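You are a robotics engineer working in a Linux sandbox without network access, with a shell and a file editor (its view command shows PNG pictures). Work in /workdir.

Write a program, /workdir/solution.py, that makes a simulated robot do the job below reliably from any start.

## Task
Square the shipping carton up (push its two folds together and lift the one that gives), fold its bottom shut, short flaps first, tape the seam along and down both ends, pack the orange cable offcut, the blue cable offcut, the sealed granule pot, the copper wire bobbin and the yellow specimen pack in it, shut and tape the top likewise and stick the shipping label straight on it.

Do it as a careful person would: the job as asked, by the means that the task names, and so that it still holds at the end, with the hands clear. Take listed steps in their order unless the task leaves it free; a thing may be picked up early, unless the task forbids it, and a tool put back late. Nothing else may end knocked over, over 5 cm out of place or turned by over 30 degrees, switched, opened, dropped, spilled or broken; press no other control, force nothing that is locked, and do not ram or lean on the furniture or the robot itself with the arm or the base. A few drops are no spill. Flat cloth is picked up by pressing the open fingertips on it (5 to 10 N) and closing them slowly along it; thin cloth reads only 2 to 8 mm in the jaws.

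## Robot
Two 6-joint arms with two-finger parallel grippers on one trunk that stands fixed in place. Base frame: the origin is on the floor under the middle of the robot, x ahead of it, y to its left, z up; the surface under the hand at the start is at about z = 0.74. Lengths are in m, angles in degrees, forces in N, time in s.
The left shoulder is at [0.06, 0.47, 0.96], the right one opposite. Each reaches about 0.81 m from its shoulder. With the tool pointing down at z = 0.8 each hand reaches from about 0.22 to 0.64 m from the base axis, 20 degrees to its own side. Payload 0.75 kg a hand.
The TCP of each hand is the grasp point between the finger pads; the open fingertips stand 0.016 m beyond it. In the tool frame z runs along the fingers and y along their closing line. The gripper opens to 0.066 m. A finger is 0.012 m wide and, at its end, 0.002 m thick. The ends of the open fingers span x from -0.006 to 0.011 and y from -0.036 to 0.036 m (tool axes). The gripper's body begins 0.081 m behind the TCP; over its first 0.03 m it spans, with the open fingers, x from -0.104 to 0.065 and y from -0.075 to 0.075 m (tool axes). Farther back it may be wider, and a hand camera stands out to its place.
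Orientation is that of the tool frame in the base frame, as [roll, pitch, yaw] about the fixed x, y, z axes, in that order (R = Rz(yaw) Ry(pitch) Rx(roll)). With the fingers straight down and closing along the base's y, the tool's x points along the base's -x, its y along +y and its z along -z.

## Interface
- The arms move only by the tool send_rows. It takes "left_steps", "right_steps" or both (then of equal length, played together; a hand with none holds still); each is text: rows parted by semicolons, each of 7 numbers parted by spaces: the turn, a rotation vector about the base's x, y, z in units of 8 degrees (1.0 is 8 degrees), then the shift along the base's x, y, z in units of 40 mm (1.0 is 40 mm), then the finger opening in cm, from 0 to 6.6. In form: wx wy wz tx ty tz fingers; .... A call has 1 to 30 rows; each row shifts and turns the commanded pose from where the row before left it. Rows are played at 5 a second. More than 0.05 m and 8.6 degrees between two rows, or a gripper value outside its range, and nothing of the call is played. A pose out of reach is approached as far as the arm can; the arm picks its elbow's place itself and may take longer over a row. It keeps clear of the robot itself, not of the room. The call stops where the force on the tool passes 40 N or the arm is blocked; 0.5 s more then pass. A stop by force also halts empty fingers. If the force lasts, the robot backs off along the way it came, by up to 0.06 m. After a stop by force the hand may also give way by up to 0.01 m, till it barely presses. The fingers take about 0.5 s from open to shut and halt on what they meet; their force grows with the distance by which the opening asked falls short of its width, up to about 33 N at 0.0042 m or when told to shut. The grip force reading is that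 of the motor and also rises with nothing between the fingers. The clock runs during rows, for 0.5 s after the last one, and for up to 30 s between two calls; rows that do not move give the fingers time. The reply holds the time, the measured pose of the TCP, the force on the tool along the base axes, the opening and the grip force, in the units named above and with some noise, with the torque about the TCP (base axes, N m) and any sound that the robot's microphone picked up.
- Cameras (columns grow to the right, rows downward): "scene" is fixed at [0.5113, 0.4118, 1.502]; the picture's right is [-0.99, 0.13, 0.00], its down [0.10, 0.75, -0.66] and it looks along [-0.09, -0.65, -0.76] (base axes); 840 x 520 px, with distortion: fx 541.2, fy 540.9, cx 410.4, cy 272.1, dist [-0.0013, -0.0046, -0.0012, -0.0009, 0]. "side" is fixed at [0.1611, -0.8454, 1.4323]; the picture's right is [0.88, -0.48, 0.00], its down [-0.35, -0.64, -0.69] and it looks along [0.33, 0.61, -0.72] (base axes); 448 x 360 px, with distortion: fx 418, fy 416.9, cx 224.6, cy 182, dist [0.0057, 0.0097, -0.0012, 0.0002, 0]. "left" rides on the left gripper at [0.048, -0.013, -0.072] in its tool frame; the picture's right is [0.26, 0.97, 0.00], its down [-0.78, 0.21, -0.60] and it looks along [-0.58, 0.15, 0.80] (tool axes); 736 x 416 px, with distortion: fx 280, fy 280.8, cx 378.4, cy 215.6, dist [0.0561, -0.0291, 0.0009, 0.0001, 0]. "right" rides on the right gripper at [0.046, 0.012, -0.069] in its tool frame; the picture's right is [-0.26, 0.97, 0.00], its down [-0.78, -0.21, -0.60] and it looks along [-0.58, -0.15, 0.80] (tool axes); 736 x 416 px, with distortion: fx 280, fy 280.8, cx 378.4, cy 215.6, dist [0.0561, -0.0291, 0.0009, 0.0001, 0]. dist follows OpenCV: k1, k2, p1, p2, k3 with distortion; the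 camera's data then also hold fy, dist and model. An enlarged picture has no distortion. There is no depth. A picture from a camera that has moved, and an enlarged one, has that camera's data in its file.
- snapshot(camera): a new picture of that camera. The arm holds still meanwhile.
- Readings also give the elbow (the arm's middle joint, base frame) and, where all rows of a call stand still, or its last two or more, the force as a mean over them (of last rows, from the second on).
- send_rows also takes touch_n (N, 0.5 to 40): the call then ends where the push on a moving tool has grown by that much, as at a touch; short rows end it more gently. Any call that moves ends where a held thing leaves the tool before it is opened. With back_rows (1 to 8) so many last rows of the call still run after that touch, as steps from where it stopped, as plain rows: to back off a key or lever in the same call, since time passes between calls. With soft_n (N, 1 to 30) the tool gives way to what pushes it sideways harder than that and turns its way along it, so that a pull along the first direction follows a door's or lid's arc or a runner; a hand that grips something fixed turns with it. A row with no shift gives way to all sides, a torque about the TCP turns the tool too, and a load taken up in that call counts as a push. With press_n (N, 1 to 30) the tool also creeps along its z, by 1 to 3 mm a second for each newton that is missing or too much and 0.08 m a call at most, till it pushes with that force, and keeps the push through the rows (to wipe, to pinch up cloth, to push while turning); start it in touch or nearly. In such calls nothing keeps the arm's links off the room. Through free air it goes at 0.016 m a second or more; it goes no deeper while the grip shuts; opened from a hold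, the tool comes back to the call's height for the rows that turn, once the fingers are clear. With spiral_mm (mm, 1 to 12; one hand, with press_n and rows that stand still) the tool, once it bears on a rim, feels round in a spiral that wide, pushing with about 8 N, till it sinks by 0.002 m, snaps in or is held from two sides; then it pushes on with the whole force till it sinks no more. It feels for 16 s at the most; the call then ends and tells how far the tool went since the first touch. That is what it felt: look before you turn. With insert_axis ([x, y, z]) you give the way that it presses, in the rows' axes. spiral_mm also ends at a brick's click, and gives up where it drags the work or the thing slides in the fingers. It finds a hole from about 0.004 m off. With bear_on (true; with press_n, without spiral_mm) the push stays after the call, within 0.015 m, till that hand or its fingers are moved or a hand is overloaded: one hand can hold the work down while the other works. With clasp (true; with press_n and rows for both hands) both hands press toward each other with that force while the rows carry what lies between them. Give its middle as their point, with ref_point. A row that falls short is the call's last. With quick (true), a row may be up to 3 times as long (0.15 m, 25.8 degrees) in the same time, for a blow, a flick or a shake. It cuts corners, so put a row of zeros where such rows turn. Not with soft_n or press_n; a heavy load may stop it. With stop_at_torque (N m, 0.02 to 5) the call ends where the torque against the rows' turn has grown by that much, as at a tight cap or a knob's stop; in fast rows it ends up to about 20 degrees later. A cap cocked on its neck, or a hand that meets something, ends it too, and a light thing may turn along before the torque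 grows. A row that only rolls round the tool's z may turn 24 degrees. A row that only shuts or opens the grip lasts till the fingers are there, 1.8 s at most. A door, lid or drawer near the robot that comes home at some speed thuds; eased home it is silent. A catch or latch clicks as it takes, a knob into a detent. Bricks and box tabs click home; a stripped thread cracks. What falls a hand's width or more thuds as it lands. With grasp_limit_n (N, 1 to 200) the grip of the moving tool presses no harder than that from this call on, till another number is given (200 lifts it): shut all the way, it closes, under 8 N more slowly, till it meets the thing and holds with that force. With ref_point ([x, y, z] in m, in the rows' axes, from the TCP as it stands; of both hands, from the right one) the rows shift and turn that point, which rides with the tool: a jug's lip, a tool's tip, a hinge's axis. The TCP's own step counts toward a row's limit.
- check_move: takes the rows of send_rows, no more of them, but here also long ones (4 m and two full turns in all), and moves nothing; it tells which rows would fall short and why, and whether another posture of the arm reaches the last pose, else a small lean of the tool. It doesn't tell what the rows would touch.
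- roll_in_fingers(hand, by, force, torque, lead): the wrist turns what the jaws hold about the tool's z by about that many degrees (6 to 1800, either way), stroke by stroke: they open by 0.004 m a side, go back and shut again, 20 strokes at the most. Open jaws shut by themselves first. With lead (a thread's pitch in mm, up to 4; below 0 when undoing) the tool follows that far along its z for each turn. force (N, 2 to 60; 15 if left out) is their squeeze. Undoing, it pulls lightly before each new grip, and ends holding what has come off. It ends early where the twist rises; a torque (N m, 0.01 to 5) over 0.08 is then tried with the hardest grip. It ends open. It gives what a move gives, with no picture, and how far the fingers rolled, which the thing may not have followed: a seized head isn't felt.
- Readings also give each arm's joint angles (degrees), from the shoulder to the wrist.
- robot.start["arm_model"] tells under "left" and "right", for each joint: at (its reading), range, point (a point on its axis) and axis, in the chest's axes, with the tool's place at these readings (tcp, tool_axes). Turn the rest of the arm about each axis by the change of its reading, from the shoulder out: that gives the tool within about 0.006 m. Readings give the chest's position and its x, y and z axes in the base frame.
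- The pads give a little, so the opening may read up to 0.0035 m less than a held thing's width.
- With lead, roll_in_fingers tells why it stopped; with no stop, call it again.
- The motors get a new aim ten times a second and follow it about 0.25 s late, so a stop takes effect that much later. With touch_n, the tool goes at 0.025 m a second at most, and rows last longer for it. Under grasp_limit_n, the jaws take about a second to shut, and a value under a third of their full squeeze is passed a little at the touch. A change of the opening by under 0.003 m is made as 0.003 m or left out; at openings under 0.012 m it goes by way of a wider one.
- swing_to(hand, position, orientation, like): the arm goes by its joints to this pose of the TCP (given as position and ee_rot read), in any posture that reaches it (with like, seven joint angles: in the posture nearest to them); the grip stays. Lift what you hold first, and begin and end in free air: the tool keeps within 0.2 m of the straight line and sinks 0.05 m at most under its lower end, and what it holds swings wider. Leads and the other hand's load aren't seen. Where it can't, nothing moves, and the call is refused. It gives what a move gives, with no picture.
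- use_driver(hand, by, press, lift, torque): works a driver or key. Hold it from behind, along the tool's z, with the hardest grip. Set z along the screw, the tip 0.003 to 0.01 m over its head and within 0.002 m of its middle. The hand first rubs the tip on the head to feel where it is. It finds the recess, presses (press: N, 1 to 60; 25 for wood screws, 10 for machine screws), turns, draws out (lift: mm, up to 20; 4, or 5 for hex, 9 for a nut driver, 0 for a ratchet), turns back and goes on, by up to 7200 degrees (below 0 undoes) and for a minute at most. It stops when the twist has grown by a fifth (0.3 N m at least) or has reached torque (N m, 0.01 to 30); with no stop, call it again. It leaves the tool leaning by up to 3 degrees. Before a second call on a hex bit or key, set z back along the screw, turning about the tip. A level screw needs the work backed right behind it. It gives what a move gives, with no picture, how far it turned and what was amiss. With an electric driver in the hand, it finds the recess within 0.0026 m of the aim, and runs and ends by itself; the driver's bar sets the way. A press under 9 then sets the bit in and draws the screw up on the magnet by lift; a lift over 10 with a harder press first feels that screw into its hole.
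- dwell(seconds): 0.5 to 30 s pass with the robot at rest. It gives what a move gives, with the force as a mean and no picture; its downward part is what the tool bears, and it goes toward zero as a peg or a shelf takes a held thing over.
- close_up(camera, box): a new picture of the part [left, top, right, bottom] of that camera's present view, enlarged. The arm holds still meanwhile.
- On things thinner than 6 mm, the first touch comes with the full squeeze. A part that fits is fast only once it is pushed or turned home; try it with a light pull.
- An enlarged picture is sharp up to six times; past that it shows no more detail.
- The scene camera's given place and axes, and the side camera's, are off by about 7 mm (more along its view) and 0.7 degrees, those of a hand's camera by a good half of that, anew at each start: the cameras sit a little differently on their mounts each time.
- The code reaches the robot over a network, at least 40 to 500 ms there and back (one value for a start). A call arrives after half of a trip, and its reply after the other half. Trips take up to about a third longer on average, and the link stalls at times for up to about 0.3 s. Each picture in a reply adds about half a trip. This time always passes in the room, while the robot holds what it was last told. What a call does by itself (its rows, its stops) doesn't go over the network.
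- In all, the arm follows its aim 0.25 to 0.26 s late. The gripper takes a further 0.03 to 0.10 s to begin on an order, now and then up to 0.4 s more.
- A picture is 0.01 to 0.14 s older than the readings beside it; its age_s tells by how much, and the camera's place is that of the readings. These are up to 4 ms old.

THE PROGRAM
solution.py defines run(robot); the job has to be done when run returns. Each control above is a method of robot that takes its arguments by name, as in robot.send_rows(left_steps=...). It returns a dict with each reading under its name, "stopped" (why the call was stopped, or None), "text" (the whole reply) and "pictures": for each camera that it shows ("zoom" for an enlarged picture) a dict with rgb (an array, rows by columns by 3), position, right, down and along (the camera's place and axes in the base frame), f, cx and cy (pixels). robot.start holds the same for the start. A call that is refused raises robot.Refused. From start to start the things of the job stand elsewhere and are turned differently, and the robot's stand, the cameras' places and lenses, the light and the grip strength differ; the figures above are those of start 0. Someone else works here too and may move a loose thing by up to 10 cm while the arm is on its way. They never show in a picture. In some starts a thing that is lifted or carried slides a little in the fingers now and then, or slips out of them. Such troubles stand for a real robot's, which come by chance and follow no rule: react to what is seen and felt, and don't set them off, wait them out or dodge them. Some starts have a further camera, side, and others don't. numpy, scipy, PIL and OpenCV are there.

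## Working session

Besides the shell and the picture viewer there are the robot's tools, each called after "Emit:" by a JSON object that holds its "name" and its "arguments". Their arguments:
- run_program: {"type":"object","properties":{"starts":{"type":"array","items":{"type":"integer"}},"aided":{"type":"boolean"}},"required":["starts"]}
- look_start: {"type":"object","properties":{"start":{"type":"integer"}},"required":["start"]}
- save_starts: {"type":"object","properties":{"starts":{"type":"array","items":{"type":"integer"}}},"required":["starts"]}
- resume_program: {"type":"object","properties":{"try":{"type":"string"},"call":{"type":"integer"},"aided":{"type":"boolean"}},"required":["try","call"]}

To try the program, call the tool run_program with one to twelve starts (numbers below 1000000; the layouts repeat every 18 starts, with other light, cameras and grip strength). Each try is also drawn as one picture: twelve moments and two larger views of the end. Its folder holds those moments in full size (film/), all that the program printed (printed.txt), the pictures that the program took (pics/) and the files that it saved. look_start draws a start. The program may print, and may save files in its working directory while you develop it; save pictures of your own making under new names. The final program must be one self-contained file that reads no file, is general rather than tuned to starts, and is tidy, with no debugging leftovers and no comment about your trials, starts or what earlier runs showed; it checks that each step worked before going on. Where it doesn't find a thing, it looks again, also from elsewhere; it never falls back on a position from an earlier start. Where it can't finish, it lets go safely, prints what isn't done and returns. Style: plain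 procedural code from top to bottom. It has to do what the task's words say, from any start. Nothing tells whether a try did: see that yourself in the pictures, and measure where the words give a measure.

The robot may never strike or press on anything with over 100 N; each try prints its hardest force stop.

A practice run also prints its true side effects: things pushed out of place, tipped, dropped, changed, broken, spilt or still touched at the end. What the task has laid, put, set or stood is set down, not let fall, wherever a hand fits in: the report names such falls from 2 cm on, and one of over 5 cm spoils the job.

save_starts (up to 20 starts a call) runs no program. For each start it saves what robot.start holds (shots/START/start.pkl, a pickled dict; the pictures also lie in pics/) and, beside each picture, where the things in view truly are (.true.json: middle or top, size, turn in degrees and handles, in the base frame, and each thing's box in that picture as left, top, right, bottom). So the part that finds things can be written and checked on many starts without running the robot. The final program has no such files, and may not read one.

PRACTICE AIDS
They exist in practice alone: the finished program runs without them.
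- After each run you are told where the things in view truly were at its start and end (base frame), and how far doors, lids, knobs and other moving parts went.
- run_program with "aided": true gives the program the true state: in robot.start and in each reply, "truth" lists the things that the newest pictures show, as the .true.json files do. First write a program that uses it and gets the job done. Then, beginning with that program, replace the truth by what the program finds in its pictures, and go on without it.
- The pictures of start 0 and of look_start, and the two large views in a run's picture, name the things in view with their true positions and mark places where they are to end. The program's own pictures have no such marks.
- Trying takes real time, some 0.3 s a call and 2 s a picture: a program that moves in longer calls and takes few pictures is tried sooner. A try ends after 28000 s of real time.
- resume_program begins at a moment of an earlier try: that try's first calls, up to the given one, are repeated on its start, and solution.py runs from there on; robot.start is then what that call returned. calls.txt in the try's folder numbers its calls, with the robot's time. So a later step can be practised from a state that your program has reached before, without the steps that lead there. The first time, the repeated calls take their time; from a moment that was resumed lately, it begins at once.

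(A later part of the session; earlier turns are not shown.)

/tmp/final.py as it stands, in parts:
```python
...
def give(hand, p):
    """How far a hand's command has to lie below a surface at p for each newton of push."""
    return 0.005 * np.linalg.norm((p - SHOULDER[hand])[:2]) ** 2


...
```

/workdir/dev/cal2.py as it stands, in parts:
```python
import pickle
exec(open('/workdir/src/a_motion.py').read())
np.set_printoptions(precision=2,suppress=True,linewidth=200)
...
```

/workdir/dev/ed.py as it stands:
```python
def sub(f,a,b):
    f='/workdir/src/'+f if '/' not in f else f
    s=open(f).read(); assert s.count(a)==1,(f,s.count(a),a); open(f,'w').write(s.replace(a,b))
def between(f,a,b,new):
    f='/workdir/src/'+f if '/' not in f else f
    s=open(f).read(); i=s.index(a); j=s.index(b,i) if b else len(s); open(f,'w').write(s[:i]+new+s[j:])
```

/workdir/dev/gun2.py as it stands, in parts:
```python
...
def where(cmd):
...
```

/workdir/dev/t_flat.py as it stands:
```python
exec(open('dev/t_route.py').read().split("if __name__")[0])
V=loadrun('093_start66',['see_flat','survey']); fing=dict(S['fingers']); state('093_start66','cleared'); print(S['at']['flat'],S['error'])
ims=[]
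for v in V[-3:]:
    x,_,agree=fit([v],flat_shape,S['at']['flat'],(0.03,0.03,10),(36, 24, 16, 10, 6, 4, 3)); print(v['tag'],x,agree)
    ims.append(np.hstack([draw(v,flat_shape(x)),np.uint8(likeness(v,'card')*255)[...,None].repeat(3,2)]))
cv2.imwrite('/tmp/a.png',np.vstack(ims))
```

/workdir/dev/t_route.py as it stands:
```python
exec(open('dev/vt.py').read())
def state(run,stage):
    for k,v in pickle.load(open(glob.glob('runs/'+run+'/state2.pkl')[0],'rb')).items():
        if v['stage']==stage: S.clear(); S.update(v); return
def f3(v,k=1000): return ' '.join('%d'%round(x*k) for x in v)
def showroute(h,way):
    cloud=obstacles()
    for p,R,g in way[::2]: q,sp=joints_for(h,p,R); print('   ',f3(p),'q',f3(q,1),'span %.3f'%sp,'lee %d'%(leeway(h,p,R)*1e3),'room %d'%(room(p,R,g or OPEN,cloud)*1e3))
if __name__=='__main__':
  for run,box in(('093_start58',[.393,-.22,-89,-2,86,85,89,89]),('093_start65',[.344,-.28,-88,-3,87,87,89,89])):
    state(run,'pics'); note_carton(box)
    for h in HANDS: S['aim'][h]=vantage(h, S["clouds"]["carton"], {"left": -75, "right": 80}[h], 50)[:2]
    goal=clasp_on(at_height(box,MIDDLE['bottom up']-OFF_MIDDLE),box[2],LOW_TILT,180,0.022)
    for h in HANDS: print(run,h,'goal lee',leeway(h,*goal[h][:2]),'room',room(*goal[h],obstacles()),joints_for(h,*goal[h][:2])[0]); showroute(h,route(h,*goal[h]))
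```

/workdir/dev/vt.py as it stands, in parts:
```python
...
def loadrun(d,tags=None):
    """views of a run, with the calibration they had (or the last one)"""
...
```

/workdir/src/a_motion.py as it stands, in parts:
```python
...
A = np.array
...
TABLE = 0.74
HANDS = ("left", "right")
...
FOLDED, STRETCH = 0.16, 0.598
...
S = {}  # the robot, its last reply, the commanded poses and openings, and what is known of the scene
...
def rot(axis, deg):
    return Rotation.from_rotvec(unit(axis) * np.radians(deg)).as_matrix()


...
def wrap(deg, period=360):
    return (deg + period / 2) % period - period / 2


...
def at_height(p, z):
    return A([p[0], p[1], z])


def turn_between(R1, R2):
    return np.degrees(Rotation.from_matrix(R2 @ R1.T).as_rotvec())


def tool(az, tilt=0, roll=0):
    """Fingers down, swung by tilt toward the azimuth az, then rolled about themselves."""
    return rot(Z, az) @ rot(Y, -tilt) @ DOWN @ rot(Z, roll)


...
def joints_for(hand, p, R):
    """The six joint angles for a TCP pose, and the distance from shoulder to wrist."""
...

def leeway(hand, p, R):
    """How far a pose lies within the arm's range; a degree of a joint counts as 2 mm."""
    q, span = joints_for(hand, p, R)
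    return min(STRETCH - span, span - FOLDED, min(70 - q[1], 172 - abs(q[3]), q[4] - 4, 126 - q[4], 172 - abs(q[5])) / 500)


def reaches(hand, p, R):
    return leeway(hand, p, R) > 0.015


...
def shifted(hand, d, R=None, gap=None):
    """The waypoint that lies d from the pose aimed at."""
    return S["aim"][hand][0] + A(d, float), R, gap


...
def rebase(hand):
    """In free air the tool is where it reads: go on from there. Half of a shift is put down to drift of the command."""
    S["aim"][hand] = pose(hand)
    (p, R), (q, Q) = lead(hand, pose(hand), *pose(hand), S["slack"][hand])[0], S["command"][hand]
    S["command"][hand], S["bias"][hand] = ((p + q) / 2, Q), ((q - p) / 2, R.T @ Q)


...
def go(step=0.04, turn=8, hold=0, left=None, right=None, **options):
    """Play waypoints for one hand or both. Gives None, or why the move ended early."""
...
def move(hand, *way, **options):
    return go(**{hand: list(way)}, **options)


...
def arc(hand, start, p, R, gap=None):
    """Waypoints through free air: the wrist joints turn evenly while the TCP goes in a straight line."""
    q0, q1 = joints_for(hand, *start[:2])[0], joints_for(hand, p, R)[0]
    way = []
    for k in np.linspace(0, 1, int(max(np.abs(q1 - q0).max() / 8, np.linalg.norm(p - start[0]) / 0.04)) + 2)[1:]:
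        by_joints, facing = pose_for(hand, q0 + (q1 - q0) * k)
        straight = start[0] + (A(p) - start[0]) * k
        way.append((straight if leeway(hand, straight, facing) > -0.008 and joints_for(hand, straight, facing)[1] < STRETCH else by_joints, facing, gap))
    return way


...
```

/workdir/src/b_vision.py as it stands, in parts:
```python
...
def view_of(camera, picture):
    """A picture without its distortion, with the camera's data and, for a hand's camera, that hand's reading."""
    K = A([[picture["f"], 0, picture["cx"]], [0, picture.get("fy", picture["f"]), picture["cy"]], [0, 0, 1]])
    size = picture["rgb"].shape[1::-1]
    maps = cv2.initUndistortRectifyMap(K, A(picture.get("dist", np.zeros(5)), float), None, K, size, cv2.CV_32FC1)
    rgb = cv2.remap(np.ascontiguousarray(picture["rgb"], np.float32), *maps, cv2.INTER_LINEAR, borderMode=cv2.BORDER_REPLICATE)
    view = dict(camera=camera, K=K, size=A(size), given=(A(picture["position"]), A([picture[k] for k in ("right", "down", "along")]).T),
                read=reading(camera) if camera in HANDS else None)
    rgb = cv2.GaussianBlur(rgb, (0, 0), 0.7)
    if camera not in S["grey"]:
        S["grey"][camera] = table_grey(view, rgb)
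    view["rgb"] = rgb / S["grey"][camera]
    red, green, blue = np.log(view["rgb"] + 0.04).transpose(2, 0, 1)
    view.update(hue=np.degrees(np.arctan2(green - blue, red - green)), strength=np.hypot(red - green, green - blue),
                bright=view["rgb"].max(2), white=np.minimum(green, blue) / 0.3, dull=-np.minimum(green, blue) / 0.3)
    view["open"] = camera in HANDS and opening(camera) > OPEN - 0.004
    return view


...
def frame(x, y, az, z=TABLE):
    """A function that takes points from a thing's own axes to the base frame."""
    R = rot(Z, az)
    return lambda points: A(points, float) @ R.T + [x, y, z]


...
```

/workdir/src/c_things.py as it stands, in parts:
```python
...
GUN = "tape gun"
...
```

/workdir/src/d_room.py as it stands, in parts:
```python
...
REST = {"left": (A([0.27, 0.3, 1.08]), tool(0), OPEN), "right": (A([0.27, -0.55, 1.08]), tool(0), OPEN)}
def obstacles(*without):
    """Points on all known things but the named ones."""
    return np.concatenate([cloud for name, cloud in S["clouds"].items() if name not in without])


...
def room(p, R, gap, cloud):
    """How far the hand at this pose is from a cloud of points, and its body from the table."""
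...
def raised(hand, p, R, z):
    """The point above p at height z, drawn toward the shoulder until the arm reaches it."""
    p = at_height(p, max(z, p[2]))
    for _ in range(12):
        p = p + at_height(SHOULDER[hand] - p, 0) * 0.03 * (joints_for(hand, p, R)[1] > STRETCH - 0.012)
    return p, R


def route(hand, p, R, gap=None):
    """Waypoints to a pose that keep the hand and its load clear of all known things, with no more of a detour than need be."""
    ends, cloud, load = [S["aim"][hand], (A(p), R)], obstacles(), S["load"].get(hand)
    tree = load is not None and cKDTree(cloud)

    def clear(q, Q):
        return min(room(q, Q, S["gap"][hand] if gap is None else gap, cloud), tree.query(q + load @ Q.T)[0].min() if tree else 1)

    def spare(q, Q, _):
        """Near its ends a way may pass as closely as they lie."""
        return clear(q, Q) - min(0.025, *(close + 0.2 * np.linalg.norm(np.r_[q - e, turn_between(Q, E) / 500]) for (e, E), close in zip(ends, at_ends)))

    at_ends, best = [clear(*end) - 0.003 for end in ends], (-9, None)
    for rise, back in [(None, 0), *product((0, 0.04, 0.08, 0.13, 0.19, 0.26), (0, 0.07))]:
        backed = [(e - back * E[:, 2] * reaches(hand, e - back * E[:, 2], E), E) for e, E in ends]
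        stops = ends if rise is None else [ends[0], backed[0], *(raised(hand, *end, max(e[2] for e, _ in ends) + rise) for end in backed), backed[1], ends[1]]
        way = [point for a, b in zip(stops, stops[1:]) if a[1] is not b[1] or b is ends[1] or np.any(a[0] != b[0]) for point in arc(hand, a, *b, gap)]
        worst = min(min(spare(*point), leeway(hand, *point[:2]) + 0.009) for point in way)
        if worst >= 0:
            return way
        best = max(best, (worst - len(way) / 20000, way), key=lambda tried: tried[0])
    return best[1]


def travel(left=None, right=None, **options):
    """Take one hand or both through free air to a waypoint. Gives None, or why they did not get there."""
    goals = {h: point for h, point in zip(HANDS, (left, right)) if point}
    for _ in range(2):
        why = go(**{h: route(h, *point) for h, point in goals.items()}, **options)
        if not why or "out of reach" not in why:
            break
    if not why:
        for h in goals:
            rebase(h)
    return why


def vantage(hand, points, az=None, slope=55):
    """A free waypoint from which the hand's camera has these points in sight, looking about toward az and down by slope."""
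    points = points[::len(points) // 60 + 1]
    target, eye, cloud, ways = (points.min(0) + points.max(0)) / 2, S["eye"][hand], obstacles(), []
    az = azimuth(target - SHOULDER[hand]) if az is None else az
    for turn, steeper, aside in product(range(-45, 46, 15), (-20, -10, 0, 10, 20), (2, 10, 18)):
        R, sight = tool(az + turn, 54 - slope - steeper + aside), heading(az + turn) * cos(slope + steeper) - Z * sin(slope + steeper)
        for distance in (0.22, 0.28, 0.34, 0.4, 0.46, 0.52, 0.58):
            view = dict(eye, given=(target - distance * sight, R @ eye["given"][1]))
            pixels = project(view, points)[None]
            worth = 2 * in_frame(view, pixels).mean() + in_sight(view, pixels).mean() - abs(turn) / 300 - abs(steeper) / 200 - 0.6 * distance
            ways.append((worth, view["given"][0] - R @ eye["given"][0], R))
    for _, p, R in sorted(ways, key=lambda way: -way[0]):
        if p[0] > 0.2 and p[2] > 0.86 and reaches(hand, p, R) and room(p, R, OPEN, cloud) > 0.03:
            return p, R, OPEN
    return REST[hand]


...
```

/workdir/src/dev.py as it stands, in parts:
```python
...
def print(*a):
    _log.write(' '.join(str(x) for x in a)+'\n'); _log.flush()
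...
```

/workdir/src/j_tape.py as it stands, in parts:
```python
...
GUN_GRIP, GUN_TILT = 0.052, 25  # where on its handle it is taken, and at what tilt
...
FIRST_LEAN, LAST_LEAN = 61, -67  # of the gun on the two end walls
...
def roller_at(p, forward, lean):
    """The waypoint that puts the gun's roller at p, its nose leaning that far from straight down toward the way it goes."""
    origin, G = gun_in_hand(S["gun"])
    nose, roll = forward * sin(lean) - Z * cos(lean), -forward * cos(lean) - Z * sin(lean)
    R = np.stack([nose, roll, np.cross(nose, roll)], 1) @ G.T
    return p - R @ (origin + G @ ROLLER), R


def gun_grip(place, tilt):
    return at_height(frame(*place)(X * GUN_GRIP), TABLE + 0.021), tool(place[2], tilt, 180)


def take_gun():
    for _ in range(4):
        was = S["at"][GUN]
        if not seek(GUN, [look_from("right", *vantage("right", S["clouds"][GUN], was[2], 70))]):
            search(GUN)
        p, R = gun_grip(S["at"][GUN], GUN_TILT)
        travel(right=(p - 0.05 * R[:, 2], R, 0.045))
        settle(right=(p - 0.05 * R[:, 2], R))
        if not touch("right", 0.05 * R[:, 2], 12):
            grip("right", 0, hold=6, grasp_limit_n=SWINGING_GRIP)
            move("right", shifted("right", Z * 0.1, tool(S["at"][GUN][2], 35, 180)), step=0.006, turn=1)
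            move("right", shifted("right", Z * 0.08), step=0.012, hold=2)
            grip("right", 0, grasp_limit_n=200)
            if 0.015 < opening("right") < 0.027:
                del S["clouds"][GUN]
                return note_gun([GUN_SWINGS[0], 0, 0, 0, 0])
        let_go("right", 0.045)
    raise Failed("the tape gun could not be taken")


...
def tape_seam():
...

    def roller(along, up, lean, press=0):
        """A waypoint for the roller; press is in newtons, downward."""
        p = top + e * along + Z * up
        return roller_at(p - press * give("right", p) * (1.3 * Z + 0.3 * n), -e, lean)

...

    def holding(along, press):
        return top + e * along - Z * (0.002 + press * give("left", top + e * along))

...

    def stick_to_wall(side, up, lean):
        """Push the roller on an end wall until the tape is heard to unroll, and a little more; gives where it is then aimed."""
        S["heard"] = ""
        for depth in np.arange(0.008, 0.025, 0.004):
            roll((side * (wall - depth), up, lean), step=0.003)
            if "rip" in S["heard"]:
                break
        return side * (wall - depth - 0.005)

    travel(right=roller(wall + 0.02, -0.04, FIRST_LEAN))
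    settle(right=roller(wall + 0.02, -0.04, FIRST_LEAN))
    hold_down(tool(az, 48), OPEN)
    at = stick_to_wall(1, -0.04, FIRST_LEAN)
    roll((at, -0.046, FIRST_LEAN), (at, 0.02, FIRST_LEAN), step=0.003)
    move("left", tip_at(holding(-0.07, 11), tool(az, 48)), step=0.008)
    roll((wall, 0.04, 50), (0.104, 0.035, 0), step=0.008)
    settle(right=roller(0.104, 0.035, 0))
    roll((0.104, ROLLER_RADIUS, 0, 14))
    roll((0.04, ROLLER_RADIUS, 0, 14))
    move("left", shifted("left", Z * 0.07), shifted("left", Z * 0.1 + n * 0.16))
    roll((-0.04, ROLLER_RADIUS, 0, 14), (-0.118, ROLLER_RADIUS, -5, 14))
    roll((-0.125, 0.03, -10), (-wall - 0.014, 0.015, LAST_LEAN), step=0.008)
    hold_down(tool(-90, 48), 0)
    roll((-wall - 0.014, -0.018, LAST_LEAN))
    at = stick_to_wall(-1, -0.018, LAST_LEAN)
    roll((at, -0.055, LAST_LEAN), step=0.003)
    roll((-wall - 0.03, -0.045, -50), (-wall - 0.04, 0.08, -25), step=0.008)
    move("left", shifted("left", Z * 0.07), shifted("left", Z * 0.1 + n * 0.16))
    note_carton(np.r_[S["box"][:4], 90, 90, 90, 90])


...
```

```bash
cd /workdir; python3 - <<'E'
exec(open('dev/vt.py').read())
ims=[]
for s in (57,60,54):
    V=loadrun('093_start%d'%s); V=[v for v in V if v['tag']=='shows_tape']
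    for v in V[-2:]:
        ims.append(cv2.imread(v['file'])[:330,60:600])
cv2.imwrite('/tmp/a.png',np.vstack([np.hstack(ims[0::2]),np.hstack(ims[1::2])]))
E
awk '$1>=551 && $1<=558' runs/093_start57/trace.txt | cut -c1-140
```

```text
551 t1426 roll:1546<tape_seam:1576<tape_up:1614 r(194 72 957) e(-3 -3 -4) F(3 -16 -4) g21.8
552 t1430 travel:747<hold_down:1552<tape_seam:1577 l(369 -162 922) e(-2 -1 -2) F(-8 12 -1) g0.0
553 t1434 hold_down:1553<tape_seam:1577<tape_up:1614 l(374 -169 851) e(2 -7 40) F(-1 1 18) g0.0
554 t1437 roll:1546<tape_seam:1578<tape_up:1614 r(193 71 924) e(-3 -4 -4) F(0 2 -1) g21.8
555 t1440 roll:1546<stick_to_wall:1559<tape_seam:1579 r(201 60 927) e(-10 1 -1) F(-6 20 -7) g22.3
556 t1444 roll:1546<tape_seam:1580<tape_up:1614 r(202 56 893) e(-12 0 2) F(-6 8 0) g22.5
557 t1451 roll:1546<tape_seam:1581<tape_up:1614 r(243 21 1095) e(-2 4 -2) F(-1 1 -8) g22.4
558 t1453 tape_seam:1582<tape_up:1614 l(495 -59 912) e(1 -1 2) F(-14 10 0) g0.0
```

View /tmp/a.png

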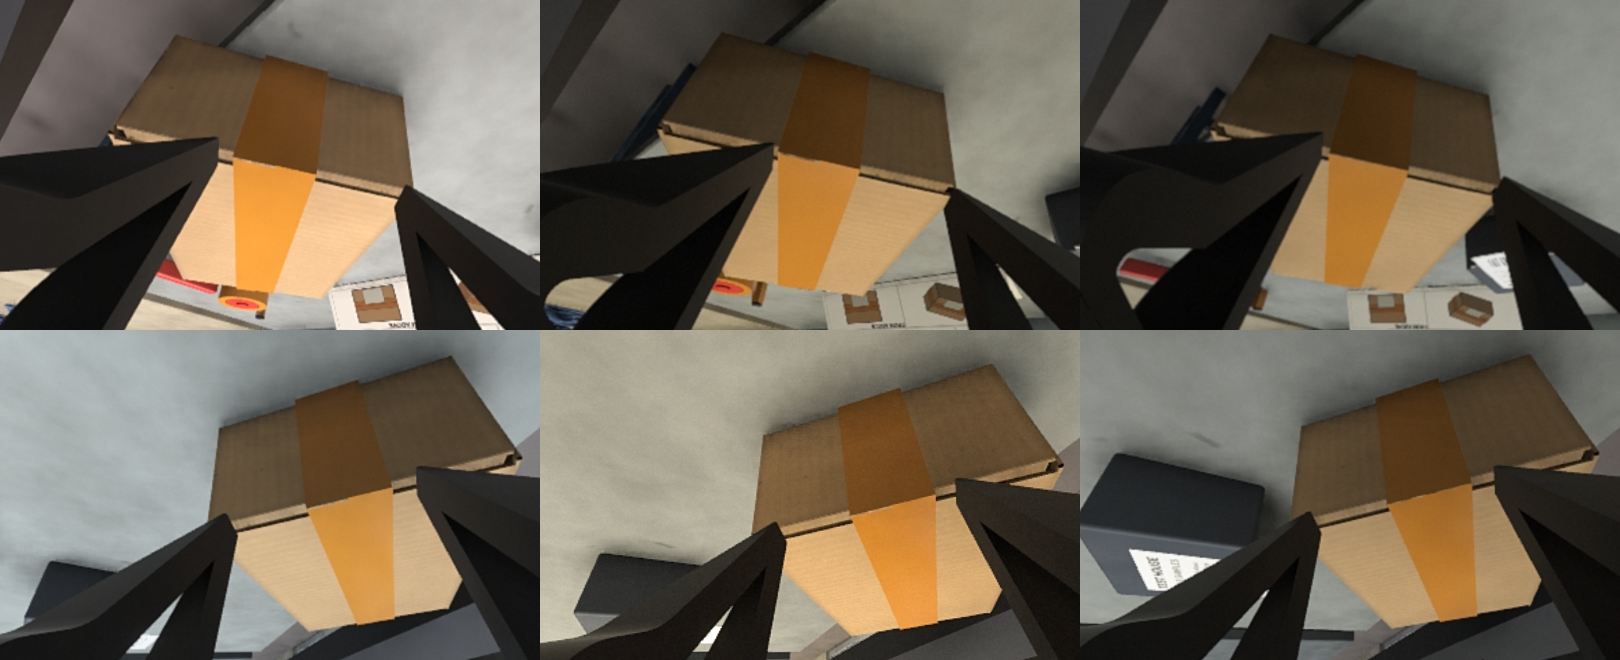

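```bash
cd /workdir; python3 - <<'E'
exec(open('dev/ed.py').read())
# joints as the motors read them
sub('a_motion.py','''def leeway(hand, p, R):
    """How far a pose lies within the arm's range; a degree of a joint counts as 2 mm."""
    q, span = joints_for(hand, p, R)
    return min(STRETCH - span, span - FOLDED, min(70 - q[1], 172 - abs(q[3]), q[4] - 4, 126 - q[4], 172 - abs(q[5])) / 500)
''','''def motor_angles(hand, p, R):
    """What the joints read at a true pose; their ranges hold for these angles."""
    return wrap(joints_for(hand, p, R)[0] - S["error"][hand][:6])


def leeway(hand, p, R):
    """How far a pose lies within the arm's range; a degree of a joint counts as 2 mm."""
    q, span = joints_for(hand, p, R)
    q = wrap(q - S["error"][hand][:6])
    return min(STRETCH - span, span - FOLDED, min(70 - q[1], 174 - abs(q[3]), q[4] - 4, 126 - q[4], 174 - abs(q[5])) / 500)
''')
sub('a_motion.py','''def motor_angles(hand, p, R):
    """What the joints read at a true pose; their ranges hold for these angles."""
    return wrap(joints_for(hand, p, R)[0] - S["error"][hand][:6])


''','')
sub('a_motion.py','''    q0, q1 = joints_for(hand, *start[:2])[0], joints_for(hand, p, R)[0]
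    way = []''','''    error, way = S["error"][hand][:6], []
    q0, q1 = [wrap(joints_for(hand, *end)[0] - error) + error for end in (start[:2], (p, R))]''')
sub('a_motion.py','''leeway(hand, straight, facing) > -0.008 and joints_for(hand, straight, facing)[1] < STRETCH else''','''leeway(hand, straight, facing) > 0 else''')
between('d_room.py','def route(','def vantage(','''def route(hand, p, R, gap=None):
    """Waypoints to a pose that keep the hand and its load clear of all known things, with no more of a detour than need be."""
    ends, cloud, load = [S["aim"][hand], (A(p), R)], obstacles(), S["load"].get(hand)
    tree = load is not None and cKDTree(cloud)

    def clear(q, Q):
        return min(room(q, Q, S["gap"][hand] if gap is None else gap, cloud), tree.query(q + load @ Q.T)[0].min() if tree else 1)

    def lack(q, Q, _):
        """How much room and leeway a waypoint lacks. Near its ends a way may pass as closely as they lie."""
        wanted = min(0.025, *(close + 0.15 * np.linalg.norm(np.r_[q - e, turn_between(Q, E) / 500]) for (e, E), close in zip(ends, at_ends)))
        return max(0, wanted - clear(q, Q)), max(0, least_leeway - leeway(hand, q, Q))

    at_ends, least_leeway = [clear(*end) - 0.003 for end in ends], min(0.006, *(leeway(hand, *end) - 0.003 for end in ends))
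    low, high = sorted(e[2] for e, _ in ends)
    levels, best = [low + rise for rise in (0.06, 0.12, 0.2) if low + rise < high] + [high + rise for rise in (0, 0.04, 0.08, 0.13, 0.19, 0.26)], (9, None)
    for level, back in [(None, 0), *product(levels, (0, 0.07))]:
        backed = [(e - back * E[:, 2] * reaches(hand, e - back * E[:, 2], E), E) for e, E in ends]
        stops = ends if level is None else [ends[0], backed[0], *(raised(hand, *end, level) for end in backed), backed[1], ends[1]]
        way = [point for a, b in zip(stops, stops[1:]) if a[1] is not b[1] or b is ends[1] or np.any(a[0] != b[0]) for point in arc(hand, a, *b, gap)]
        worst = np.max([lack(*point) for point in way], 0).sum()
        if worst == 0:
            return way
        best = min(best, (worst + len(way) / 5000, way), key=lambda tried: tried[0])
    return best[1]


def travel(left=None, right=None):
    """Take one hand or both through free air to a waypoint, if need be by way of their rest. Gives None, or why they did not get there."""
    goals = {h: point for h, point in zip(HANDS, (left, right)) if point}
    for by_rest in (False, False, True):
        if by_rest:
            go(**{h: route(h, *REST[h][:2]) for h in goals})
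        why = go(**{h: route(h, *point) for h, point in goals.items()})
        if not why or "out of reach" not in why:
            break
    if not why:
        for h in goals:
            rebase(h)
    return why


''')
# gun: keep out of the wrist's dead zone
sub('j_tape.py','''def gun_grip(place, tilt):
    return at_height(frame(*place)(X * GUN_GRIP), TABLE + 0.021), tool(place[2], tilt, 180)
''','''def gun_grip(place, tilt):
    """The pose that grips the lying gun; a little askew where the wrist would else be at the end of its roll."""
    p = at_height(frame(*place)(X * GUN_GRIP), TABLE + 0.021)
    return p, max((tool(place[2] + turn, tilt, 180) for turn in (0, 3, -3, 6, -6, 9, -9)), key=lambda R: min(0.004, leeway("right", p, R)))
''')
sub('j_tape.py','shifted("right", Z * 0.1, tool(S["at"][GUN][2], 35, 180))','shifted("right", Z * 0.1, R @ rot(Y, -10))')
between('j_tape.py','    def roller(along','    def holding(','''    def roller(along, up, lean, press=0, aside=0):
        """A waypoint for the roller; press is in newtons, downward."""
        p = top + e * along + Z * up + n * aside
        return roller_at(p - press * give("right", p) * (1.3 * Z + 0.3 * n), -e, lean)

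    def roll(*points, step=0.004, aside=0):
        move("right", *(roller(*point, aside=aside) for point in points), step=step, turn=3, hold=1)

''')
between('j_tape.py','    def stick_to_wall(','    travel(right=roller(wall + 0.02','''    def tape_wall(side, lean, ups, asides):
        """Push the roller on an end wall, deeper and farther aside until the tape is heard to unroll, and roll it through these heights."""
        for aside, depth in product(asides, (-0.004, 0.008, 0.013, 0.018, 0.023)):
            S["heard"] = ""
            roll((side * (wall - depth), ups[0], lean), step=0.003, aside=aside)
            if "rip" in S["heard"]:
                break
        roll(*((side * (wall - max(depth, 0.004) - 0.005), up, lean) for up in ups[1:]), step=0.003, aside=aside)

''')
sub('j_tape.py','''    at = stick_to_wall(1, -0.04, FIRST_LEAN)
    roll((at, -0.046, FIRST_LEAN), (at, 0.02, FIRST_LEAN), step=0.003)
''','''    tape_wall(1, FIRST_LEAN, (-0.038, -0.042, 0.02), (0, -0.011, 0.011))
''')
sub('j_tape.py','''    at = stick_to_wall(-1, -0.018, LAST_LEAN)
    roll((at, -0.055, LAST_LEAN), step=0.003)
    roll((-wall - 0.03, -0.045, -50),''','''    tape_wall(-1, LAST_LEAN, (-0.016, -0.045), (0.005, 0.016, -0.006))
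    roll((-wall - 0.03, -0.04, -50),''')
sub('j_tape.py','roll((-wall - 0.014, -0.018, LAST_LEAN))','roll((-wall - 0.014, -0.016, LAST_LEAN))')
sub('b_vision.py','''    red, green, blue = np.log(view["rgb"] + 0.04).transpose(2, 0, 1)
''','''    red, green, blue = np.log(view["rgb"] + 0.04).transpose(2, 0, 1)
    burnt = (rgb[..., :2].min(2) > 246) & (green > blue)  # where red and green are overexposed, only a trace of a warm colour is left
    red, blue = np.where(burnt, (green + 0.03, blue - np.clip(0.3 - green + blue, 0, 1.2 * (green - blue))), (red, blue))
''')
E
grep -n "travel(.*[a-z]=[0-9]" src/*.py | head; python3 -c "
exec(open('dev/vt.py').read())
print(np.abs(tool(20,25,180)@rot(Y,-10)-tool(20,35,180)).max(),np.abs(tool(20,25,180)@rot(Y,10)-tool(20,35,180)).max())"; python3 dev/t_route.py; python3 dev/t_flat.py | tail -3
```

```text
0.3147573912485252 1.1102230246251565e-16
093_start58 left goal lee 0.04234287302929045 room 0.017242583811006837 [ -45.47   48.75   89.14 -121.35   52.59  -35.55]
    350 -18 1027 q -58 34 47 -5 83 17 span 0.576 lee 21 room 95
    338 1 1080 q -58 31 43 -5 91 17 span 0.583 lee 15 room 100
    347 -9 1080 q -52 32 43 -21 88 4 span 0.582 lee 15 room 100
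    355 -19 1080 q -47 32 47 -36 83 -11 span 0.576 lee 22 room 100
    364 -29 1080 q -44 32 55 -50 75 -27 span 0.562 lee 36 room 100
    373 -39 1080 q -42 30 65 -65 66 -42 span 0.540 lee 58 room 93
    381 -49 1080 q -43 27 75 -79 55 -58 span 0.514 lee 83 room 83
    390 -59 1080 q -45 25 83 -95 43 -74 span 0.491 lee 81 room 100
    390 -59 1005 q -45 32 87 -104 47 -60 span 0.477 lee 76 room 56
    390 -59 930 q -45 40 89 -113 50 -47 span 0.470 lee 60 room 21
    390 -59 856 q -45 49 89 -121 53 -36 span 0.471 lee 42 room 17
093_start58 right goal lee 0.06536579563887415 room 0.014812827821237662 [-17.64  37.34 117.67  68.98  88.6   23.6 ]
    374 -419 1068 q 3 -6 96 10 93 -67 span 0.446 lee 68 room 100
    378 -413 1044 q -1 -1 97 19 96 -52 span 0.445 lee 62 room 94
    381 -407 1021 q -5 5 98 28 97 -36 span 0.440 lee 59 room 76
    384 -401 998 q -9 10 101 36 97 -20 span 0.429 lee 58 room 58
    388 -396 974 q -12 15 105 45 97 -4 span 0.414 lee 60 room 42
    391 -390 951 q -15 20 110 54 95 11 span 0.393 lee 63 room 26
    394 -384 927 q -17 25 116 64 93 25 span 0.369 lee 67 room 19
    396 -381 886 q -18 32 119 69 90 27 span 0.358 lee 73 room 16
    396 -381 856 q -18 37 118 69 89 24 span 0.363 lee 65 room 14
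093_start65 left goal lee 0.040238588818465815 room 0.01673602277506174 [ -55.31   50.22   85.75 -131.79   45.5   -31.75]
    288 -9 1076 q -60 24 57 -12 83 7 span 0.559 lee 39 room 100
    297 -29 1076 q -55 26 57 -29 78 -5 span 0.557 lee 40 room 100
    306 -49 1076 q -51 27 61 -45 71 -19 span 0.549 lee 49 room 100
    315 -69 1076 q -50 28 67 -60 62 -33 span 0.535 lee 63 room 100
    325 -89 1076 q -50 28 74 -76 52 -48 span 0.517 lee 80 room 92
    334 -109 1076 q -53 27 79 -91 40 -65 span 0.503 lee 70 room 96
    338 -119 1039 q -55 30 82 -104 35 -66 span 0.494 lee 61 room 84
    338 -119 966 q -54 37 85 -115 40 -52 span 0.484 lee 65 room 27
    338 -119 892 q -55 46 86 -126 44 -38 span 0.481 lee 49 room 16
    338 -119 856 q -55 50 86 -132 46 -32 span 0.482 lee 40 room 16
093_start65 right goal lee 0.06790658002801257 room 0.014418462623882779 [-29.49  36.12 121.18  57.18  92.2   19.22]
    318 -513 1105 q -17 -15 98 10 102 -87 span 0.440 lee 50 room 100
    323 -503 1070 q -19 -10 102 16 102 -72 span 0.427 lee 50 room 100
    327 -492 1034 q -21 -4 105 23 102 -56 span 0.413 lee 51 room 99
    332 -482 998 q -23 3 109 29 101 -41 span 0.398 lee 53 room 72
    336 -472 963 q -25 10 113 36 99 -25 span 0.383 lee 57 room 45
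    341 -462 927 q -27 19 116 43 97 -10 span 0.369 lee 62 room 26
    345 -451 891 q -28 27 119 50 94 4 span 0.357 lee 66 room 17
    350 -441 856 q -29 36 121 57 92 19 span 0.348 lee 67 room 14
see_flat [  0.43  -0.16 -80.66] [[107 136]]
see_flat [  0.43  -0.16 -80.61] [[129 163]]
see_flat [  0.43  -0.16 -80.25] [[ 97 144]]
```

```bash
cd /workdir && wc -l src/*.py && grep -n "rot(Y, -10)\|rot(Y, 10)" src/*.py && cat b.sh && cat dev/s1.py
```

```text
  278 src/a_motion.py
  183 src/b_vision.py
  217 src/c_things.py
  111 src/d_room.py
  120 src/dev.py
   77 src/e_survey.py
  197 src/f_items.py
  123 src/g_carton.py
  206 src/h_square.py
   67 src/i_flaps.py
  168 src/j_tape.py
   63 src/k_pack.py
  101 src/l_label.py
   63 src/z_run.py
 1974 total
src/j_tape.py:47:            move("right", shifted("right", Z * 0.1, R @ rot(Y, -10)), step=0.006, turn=1)
#!/bin/bash
# build an experiment: b.sh files...
cd /workdir; cat src/[a-z]_*.py src/dev.py "$@" > solution.py; python3 -m py_compile solution.py
def inside():
    c,a,e,n=carton_axes(); S['tag']='inside'; look_from('right',*vantage('right',around(c,0.09),-90 if abs(a+90)<20 else a,82))
    print('   IN',*['%s(%s)'%(k.split()[-1][:3],f3(A(t['centre']-c-Z*TABLE)@rot(Z,a))) for k in ITEMS for t in [truth(k)] if t and np.linalg.norm((t['centre']-c)[:2])<0.14]); carton()
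def lab():
    t=S_TRUTH.get('shipping label'); c=S_TRUTH.get('shipping carton')
    if t and c: print('   L',t['centre'],'off',wrap(t['yaw']-c['yaw'],90),'tilt',t['tilt'],t['foot_top_z'])
STEPS=[('survey',survey),('opened',square_up),('stood',stand_bottom_up),('atwork',lambda:carry_to(work_place())),
 ('longs',shut_flaps),('pics',tape_up),('upright',stand_upright),*[('p'+k.split()[0],lambda k=k:pack(k)) for k in ITEMS],('atwork2',lambda:(carry_to(work_place()),inside())),('longs2',shut_flaps),('pics2',tape_up),
 ('label',stick_label),('end',lambda:(check_label(),lab()))]
_drag=drag_flat
def drag_flat(goal): mark('cleared'); print('goal',goal); _drag(goal); mark('dragged')
def run(robot): stages(robot,STEPS); clear_hands()
```

```bash
cd /workdir && cat src/a_motion.py
```

```text
import re
from itertools import islice, product

import cv2
import numpy as np
from scipy.spatial import cKDTree
from scipy.spatial.transform import Rotation

A = np.array
X, Y, Z = np.eye(3)
DOWN = np.diag([-1.0, 1.0, -1.0])
TABLE = 0.74
HANDS = ("left", "right")
SHOULDER = {"left": A([0.06, 0.47, 0.96]), "right": A([0.06, -0.47, 0.96])}
UPPER_ARM, UPPER_ARM_OFFSET, FOREARM, WRIST = 0.3058, 11.22, 0.300, 0.1997
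FOLDED, STRETCH = 0.16, 0.598
FRICTION_BAND = A([0.22, 0.82, 0.48, 0.26, 0.28, 0.26])
TIP = 0.016
OPEN = 0.066

S = {}  # the robot, its last reply, the commanded poses and openings, and what is known of the scene


class Failed(Exception):
    """A step could not be done."""


# ---------------------------------------------------------------- geometry

def unit(v):
    return A(v, float) / np.linalg.norm(v)


def rot(axis, deg):
    return Rotation.from_rotvec(unit(axis) * np.radians(deg)).as_matrix()


def turned(degs):
    return Rotation.from_rotvec(np.radians(degs)).as_matrix()


def heading(deg):
    return rot(Z, deg)[:, 0]


def azimuth(v):
    return np.degrees(np.arctan2(v[1], v[0]))


def wrap(deg, period=360):
    return (deg + period / 2) % period - period / 2


def sin(deg):
    return np.sin(np.radians(deg))


def cos(deg):
    return np.cos(np.radians(deg))


def at_height(p, z):
    return A([p[0], p[1], z])


def turn_between(R1, R2):
    return np.degrees(Rotation.from_matrix(R2 @ R1.T).as_rotvec())


def tool(az, tilt=0, roll=0):
    """Fingers down, swung by tilt toward the azimuth az, then rolled about themselves."""
    return rot(Z, az) @ rot(Y, -tilt) @ DOWN @ rot(Z, roll)


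def tip_at(p, R, gap=None):
    """The waypoint that puts the middle of the fingertips at p."""
    return A(p, float) - TIP * R[:, 2], R, gap


def joints_for(hand, p, R):
    """The six joint angles for a TCP pose, and the distance from shoulder to wrist."""
    d = A(p) - WRIST * R[:, 2] - SHOULDER[hand]
    span = np.linalg.norm(d)
    s = min(span, UPPER_ARM + FOREARM - 1e-6)
    rise = np.degrees(np.arctan2(d[2], np.hypot(d[0], d[1])))
    up = rise + np.degrees(np.arccos(np.clip((UPPER_ARM ** 2 + s * s - FOREARM ** 2) / (2 * UPPER_ARM * s), -1, 1)))
    pitch = -np.degrees(np.arctan2(s * sin(rise) - UPPER_ARM * sin(up), s * cos(rise) - UPPER_ARM * cos(up)))
    q1, q2 = azimuth(d), 90 - up - UPPER_ARM_OFFSET
    wrist = (rot(Z, q1) @ rot(Y, pitch)).T @ R @ tool(0, 90).T
    return A([q1, q2, pitch - q2 + 90, *Rotation.from_matrix(wrist).as_euler("XYX", degrees=True)]), span


def pose_for(hand, q):
    """The TCP pose at six joint angles."""
    fore = rot(Z, q[0]) @ rot(Y, q[1] + q[2] - 90)
    R = fore @ Rotation.from_euler("XYX", q[3:], degrees=True).as_matrix() @ tool(0, 90)
    upper = rot(Z, q[0]) @ rot(Y, q[1] + UPPER_ARM_OFFSET) @ Z
    return SHOULDER[hand] + UPPER_ARM * upper + FOREARM * fore[:, 0] + WRIST * R[:, 2], R


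def leeway(hand, p, R):
    """How far a pose lies within the arm's range; a degree of a joint counts as 2 mm."""
    q, span = joints_for(hand, p, R)
    q = wrap(q - S["error"][hand][:6])
    return min(STRETCH - span, span - FOLDED, min(70 - q[1], 174 - abs(q[3]), q[4] - 4, 126 - q[4], 174 - abs(q[5])) / 500)


def reaches(hand, p, R):
    return leeway(hand, p, R) > 0.015


# ---------------------------------------------------------------- motion

def bent(hand, p, R, joints, shift):
    """A TCP pose after each joint has turned on a little and the arm's foot has shifted."""
    q = joints_for(hand, p, R)[0]
    (p0, R0), (p1, R1) = pose_for(hand, q), pose_for(hand, q + joints)
    return p + p1 - p0 + shift, R1 @ R0.T @ R


def reading(hand):
    reply = S["reply"]
    return A(reply[hand + "_position"]), Rotation.from_euler("xyz", reply[hand + "_ee_rot"], degrees=True).as_matrix()


def pose(hand):
    """The true TCP pose: the reading, put right by the arm's calibration."""
    return bent(hand, *reading(hand), S["error"][hand][:6], S["error"][hand][6:9])


def fingertips(hand):
    p, R = pose(hand)
    return p + TIP * R[:, 2]


def opening(hand):
    return S["reply"][hand + "_finger_gap"]


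def shifted(hand, d, R=None, gap=None):
    """The waypoint that lies d from the pose aimed at."""
    return S["aim"][hand][0] + A(d, float), R, gap


def lead(hand, before, p, R, slack):
    """The command that brings the tool to (p, R): friction keeps each joint behind its command, so it is led by that much."""
    q = joints_for(hand, p, R)[0]
    band = FRICTION_BAND * [1, np.linalg.norm((p - WRIST * R[:, 2] - SHOULDER[hand])[:2]) / 0.35, 1, 1, 1, 1]
    slack = np.clip(slack + 8 * wrap(q - joints_for(hand, *before)[0]), -band, band)
    return bent(hand, p, R, slack - S["error"][hand][:6], -S["error"][hand][6:9]), slack


def restart(hand):
    """After a stop the robot takes the measured pose for its command."""
    S["aim"][hand], S["command"][hand], S["slack"][hand], S["bias"][hand] = pose(hand), reading(hand), np.zeros(6), (np.zeros(3), np.eye(3))


def rebase(hand):
    """In free air the tool is where it reads: go on from there. Half of a shift is put down to drift of the command."""
    S["aim"][hand] = pose(hand)
    (p, R), (q, Q) = lead(hand, pose(hand), *pose(hand), S["slack"][hand])[0], S["command"][hand]
    S["command"][hand], S["bias"][hand] = ((p + q) / 2, Q), ((q - p) / 2, R.T @ Q)


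def straighten(hand):
    """Turn the command on by as much as the tool's orientation stays behind its aim."""
    shift, turn = S["bias"][hand]
    S["bias"][hand] = shift, turn @ pose(hand)[1].T @ S["aim"][hand][1]


def unstretched(hand, p, R):
    """A command that leaves the elbow bent, since a straight one may go over to the wrong side."""
    d = p - WRIST * R[:, 2] - SHOULDER[hand]
    return p - unit(d) * max(0, np.linalg.norm(d) - STRETCH - 0.003), R


def in_steps(ways, step, turn, hold):
    """Cut waypoints (position, orientation, opening; None keeps one) into steps of one row each."""
    steps = {h: [(*S["aim"][h], S["gap"][h])] for h in ways}
    for i in range(max(map(len, ways.values()))):
        legs = {}
        for h, way in ways.items():
            now, point = steps[h][-1], [*way[min(i, len(way) - 1)], None, None]
            p, R, gap = [now[k] if point[k] is None else point[k] for k in range(3)]
            legs[h] = now, A(p) - now[0], turn_between(now[1], R), gap
        n = max(1, *(int(np.ceil(max(np.linalg.norm(d) / step, np.linalg.norm(w) / turn) - 1e-6)) for _, d, w, _ in legs.values()))
        for h, (now, d, w, gap) in legs.items():
            steps[h] += [(now[0] + d * k / n, turned(w * k / n) @ now[1], gap) for k in range(1, n + 1)]
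    return {h: way[1:] + way[-1:] * hold for h, way in steps.items()}


def rows_for(hand, steps):
    """The rows for these steps, and the aim, command, slack and opening after each."""
    aim, command, slack = S["aim"][hand], S["command"][hand], S["slack"][hand]
    rows, states = [], []
    for p, R, gap in steps:
        led, slack = lead(hand, aim, p, R, slack)
        wanted = unstretched(hand, led[0] + S["bias"][hand][0], led[1] @ S["bias"][hand][1])
        d, w = wanted[0] - command[0], turn_between(command[1], wanted[1])
        d, w = d / max(1, np.linalg.norm(d) / 0.049), w / max(1, np.linalg.norm(w) / 8.5)
        aim, command = (p, R), (command[0] + d, turned(w) @ command[1])
        rows.append(A([*(w / 8), *(d / 0.04), min(6.6, gap * 100)]))
        states.append((aim, command, slack, gap))
    return rows, states


def go(step=0.04, turn=8, hold=0, left=None, right=None, **options):
    """Play waypoints for one hand or both. Gives None, or why the move ended early."""
    steps = in_steps({h: way for h, way in zip(HANDS, (left, right)) if way}, step, turn, hold)
    for first in range(0, len(next(iter(steps.values()))), 30):
        plan = {h: rows_for(h, steps[h][first:first + 30]) for h in steps}
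        text = {h + "_steps": ";".join(" ".join("%.5f" % v for v in row) for row in plan[h][0]) for h in plan}
        reply = S["reply"] = S["robot"].send_rows(**text, **options)
        S["heard"] += " ".join(re.findall(r"heard: (.*)", reply["text"]))
        short = re.search(r"(left|right) hand out of reach[^\n]*", reply["text"])
        why = reply["stopped"] or (short and short.group(0))
        row = why and re.search(r"row (\d+)", why)
        for h, (rows, states) in plan.items():
            last = min(int(row.group(1)), len(rows)) - 1 if row else -1
            S["aim"][h], S["command"][h], S["slack"][h], S["gap"][h] = states[last]
            if why and "row's line" in why:
                way = rows[last][3:6] / max(1e-9, np.linalg.norm(rows[last][3:6]))
                for key, now in (("aim", pose(h)[0]), ("command", reading(h)[0]), ("bias", 0)):
                    p, R = S[key][h]
                    S[key][h] = p + way * ((now - p) @ way), R
            elif reply["stopped"] or (short and short.group(1) == h):
                restart(h)
        if why:
            return why
    return None


def move(hand, *way, **options):
    return go(**{hand: list(way)}, **options)


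def grip(hand, gap, hold=3, **options):
    return move(hand, (None, None, gap), hold=hold, **options)


def wait(seconds):
    S["reply"] = S["robot"].dwell(seconds=seconds)


def touch(hand, d, force=8):
    """Move by d until the fingers meet something; true if they did. The joints' friction is taken up first, lest it pass for a touch."""
    end = shifted(hand, d)
    return bool(move(hand, shifted(hand, unit(d) * 0.006), step=0.003) or move(hand, end, step=0.004, touch_n=force))


def settle(within=0.003, **goals):
    """In free air, bring one hand or both exactly to a waypoint."""
    for _ in range(3):
        for h in goals:
            rebase(h)
        off = {h: [goal] for h, goal in goals.items() if np.linalg.norm(goal[0] - pose(h)[0]) > within
               or (len(goal) > 1 and np.linalg.norm(turn_between(pose(h)[1], goal[1])) > 1.5)}
        if not off or go(step=0.01, turn=3, **off):
            return


def arc(hand, start, p, R, gap=None):
    """Waypoints through free air: the wrist joints turn evenly while the TCP goes in a straight line."""
    error, way = S["error"][hand][:6], []
    q0, q1 = [wrap(joints_for(hand, *end)[0] - error) + error for end in (start[:2], (p, R))]
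    for k in np.linspace(0, 1, int(max(np.abs(q1 - q0).max() / 8, np.linalg.norm(p - start[0]) / 0.04)) + 2)[1:]:
        by_joints, facing = pose_for(hand, q0 + (q1 - q0) * k)
        straight = start[0] + (A(p) - start[0]) * k
        way.append((straight if leeway(hand, straight, facing) > 0 else by_joints, facing, gap))
    return way


def begin(robot):
    S.update({key: {} for key in ("aim", "command", "slack", "bias", "gap", "error", "grey", "fingers", "eye", "at", "clouds", "load")})
    S.update(robot=robot, reply=robot.start, heard="", packed=[])
    for hand in HANDS:
        S["error"][hand], S["gap"][hand] = np.zeros(15), opening(hand)
        restart(hand)
```

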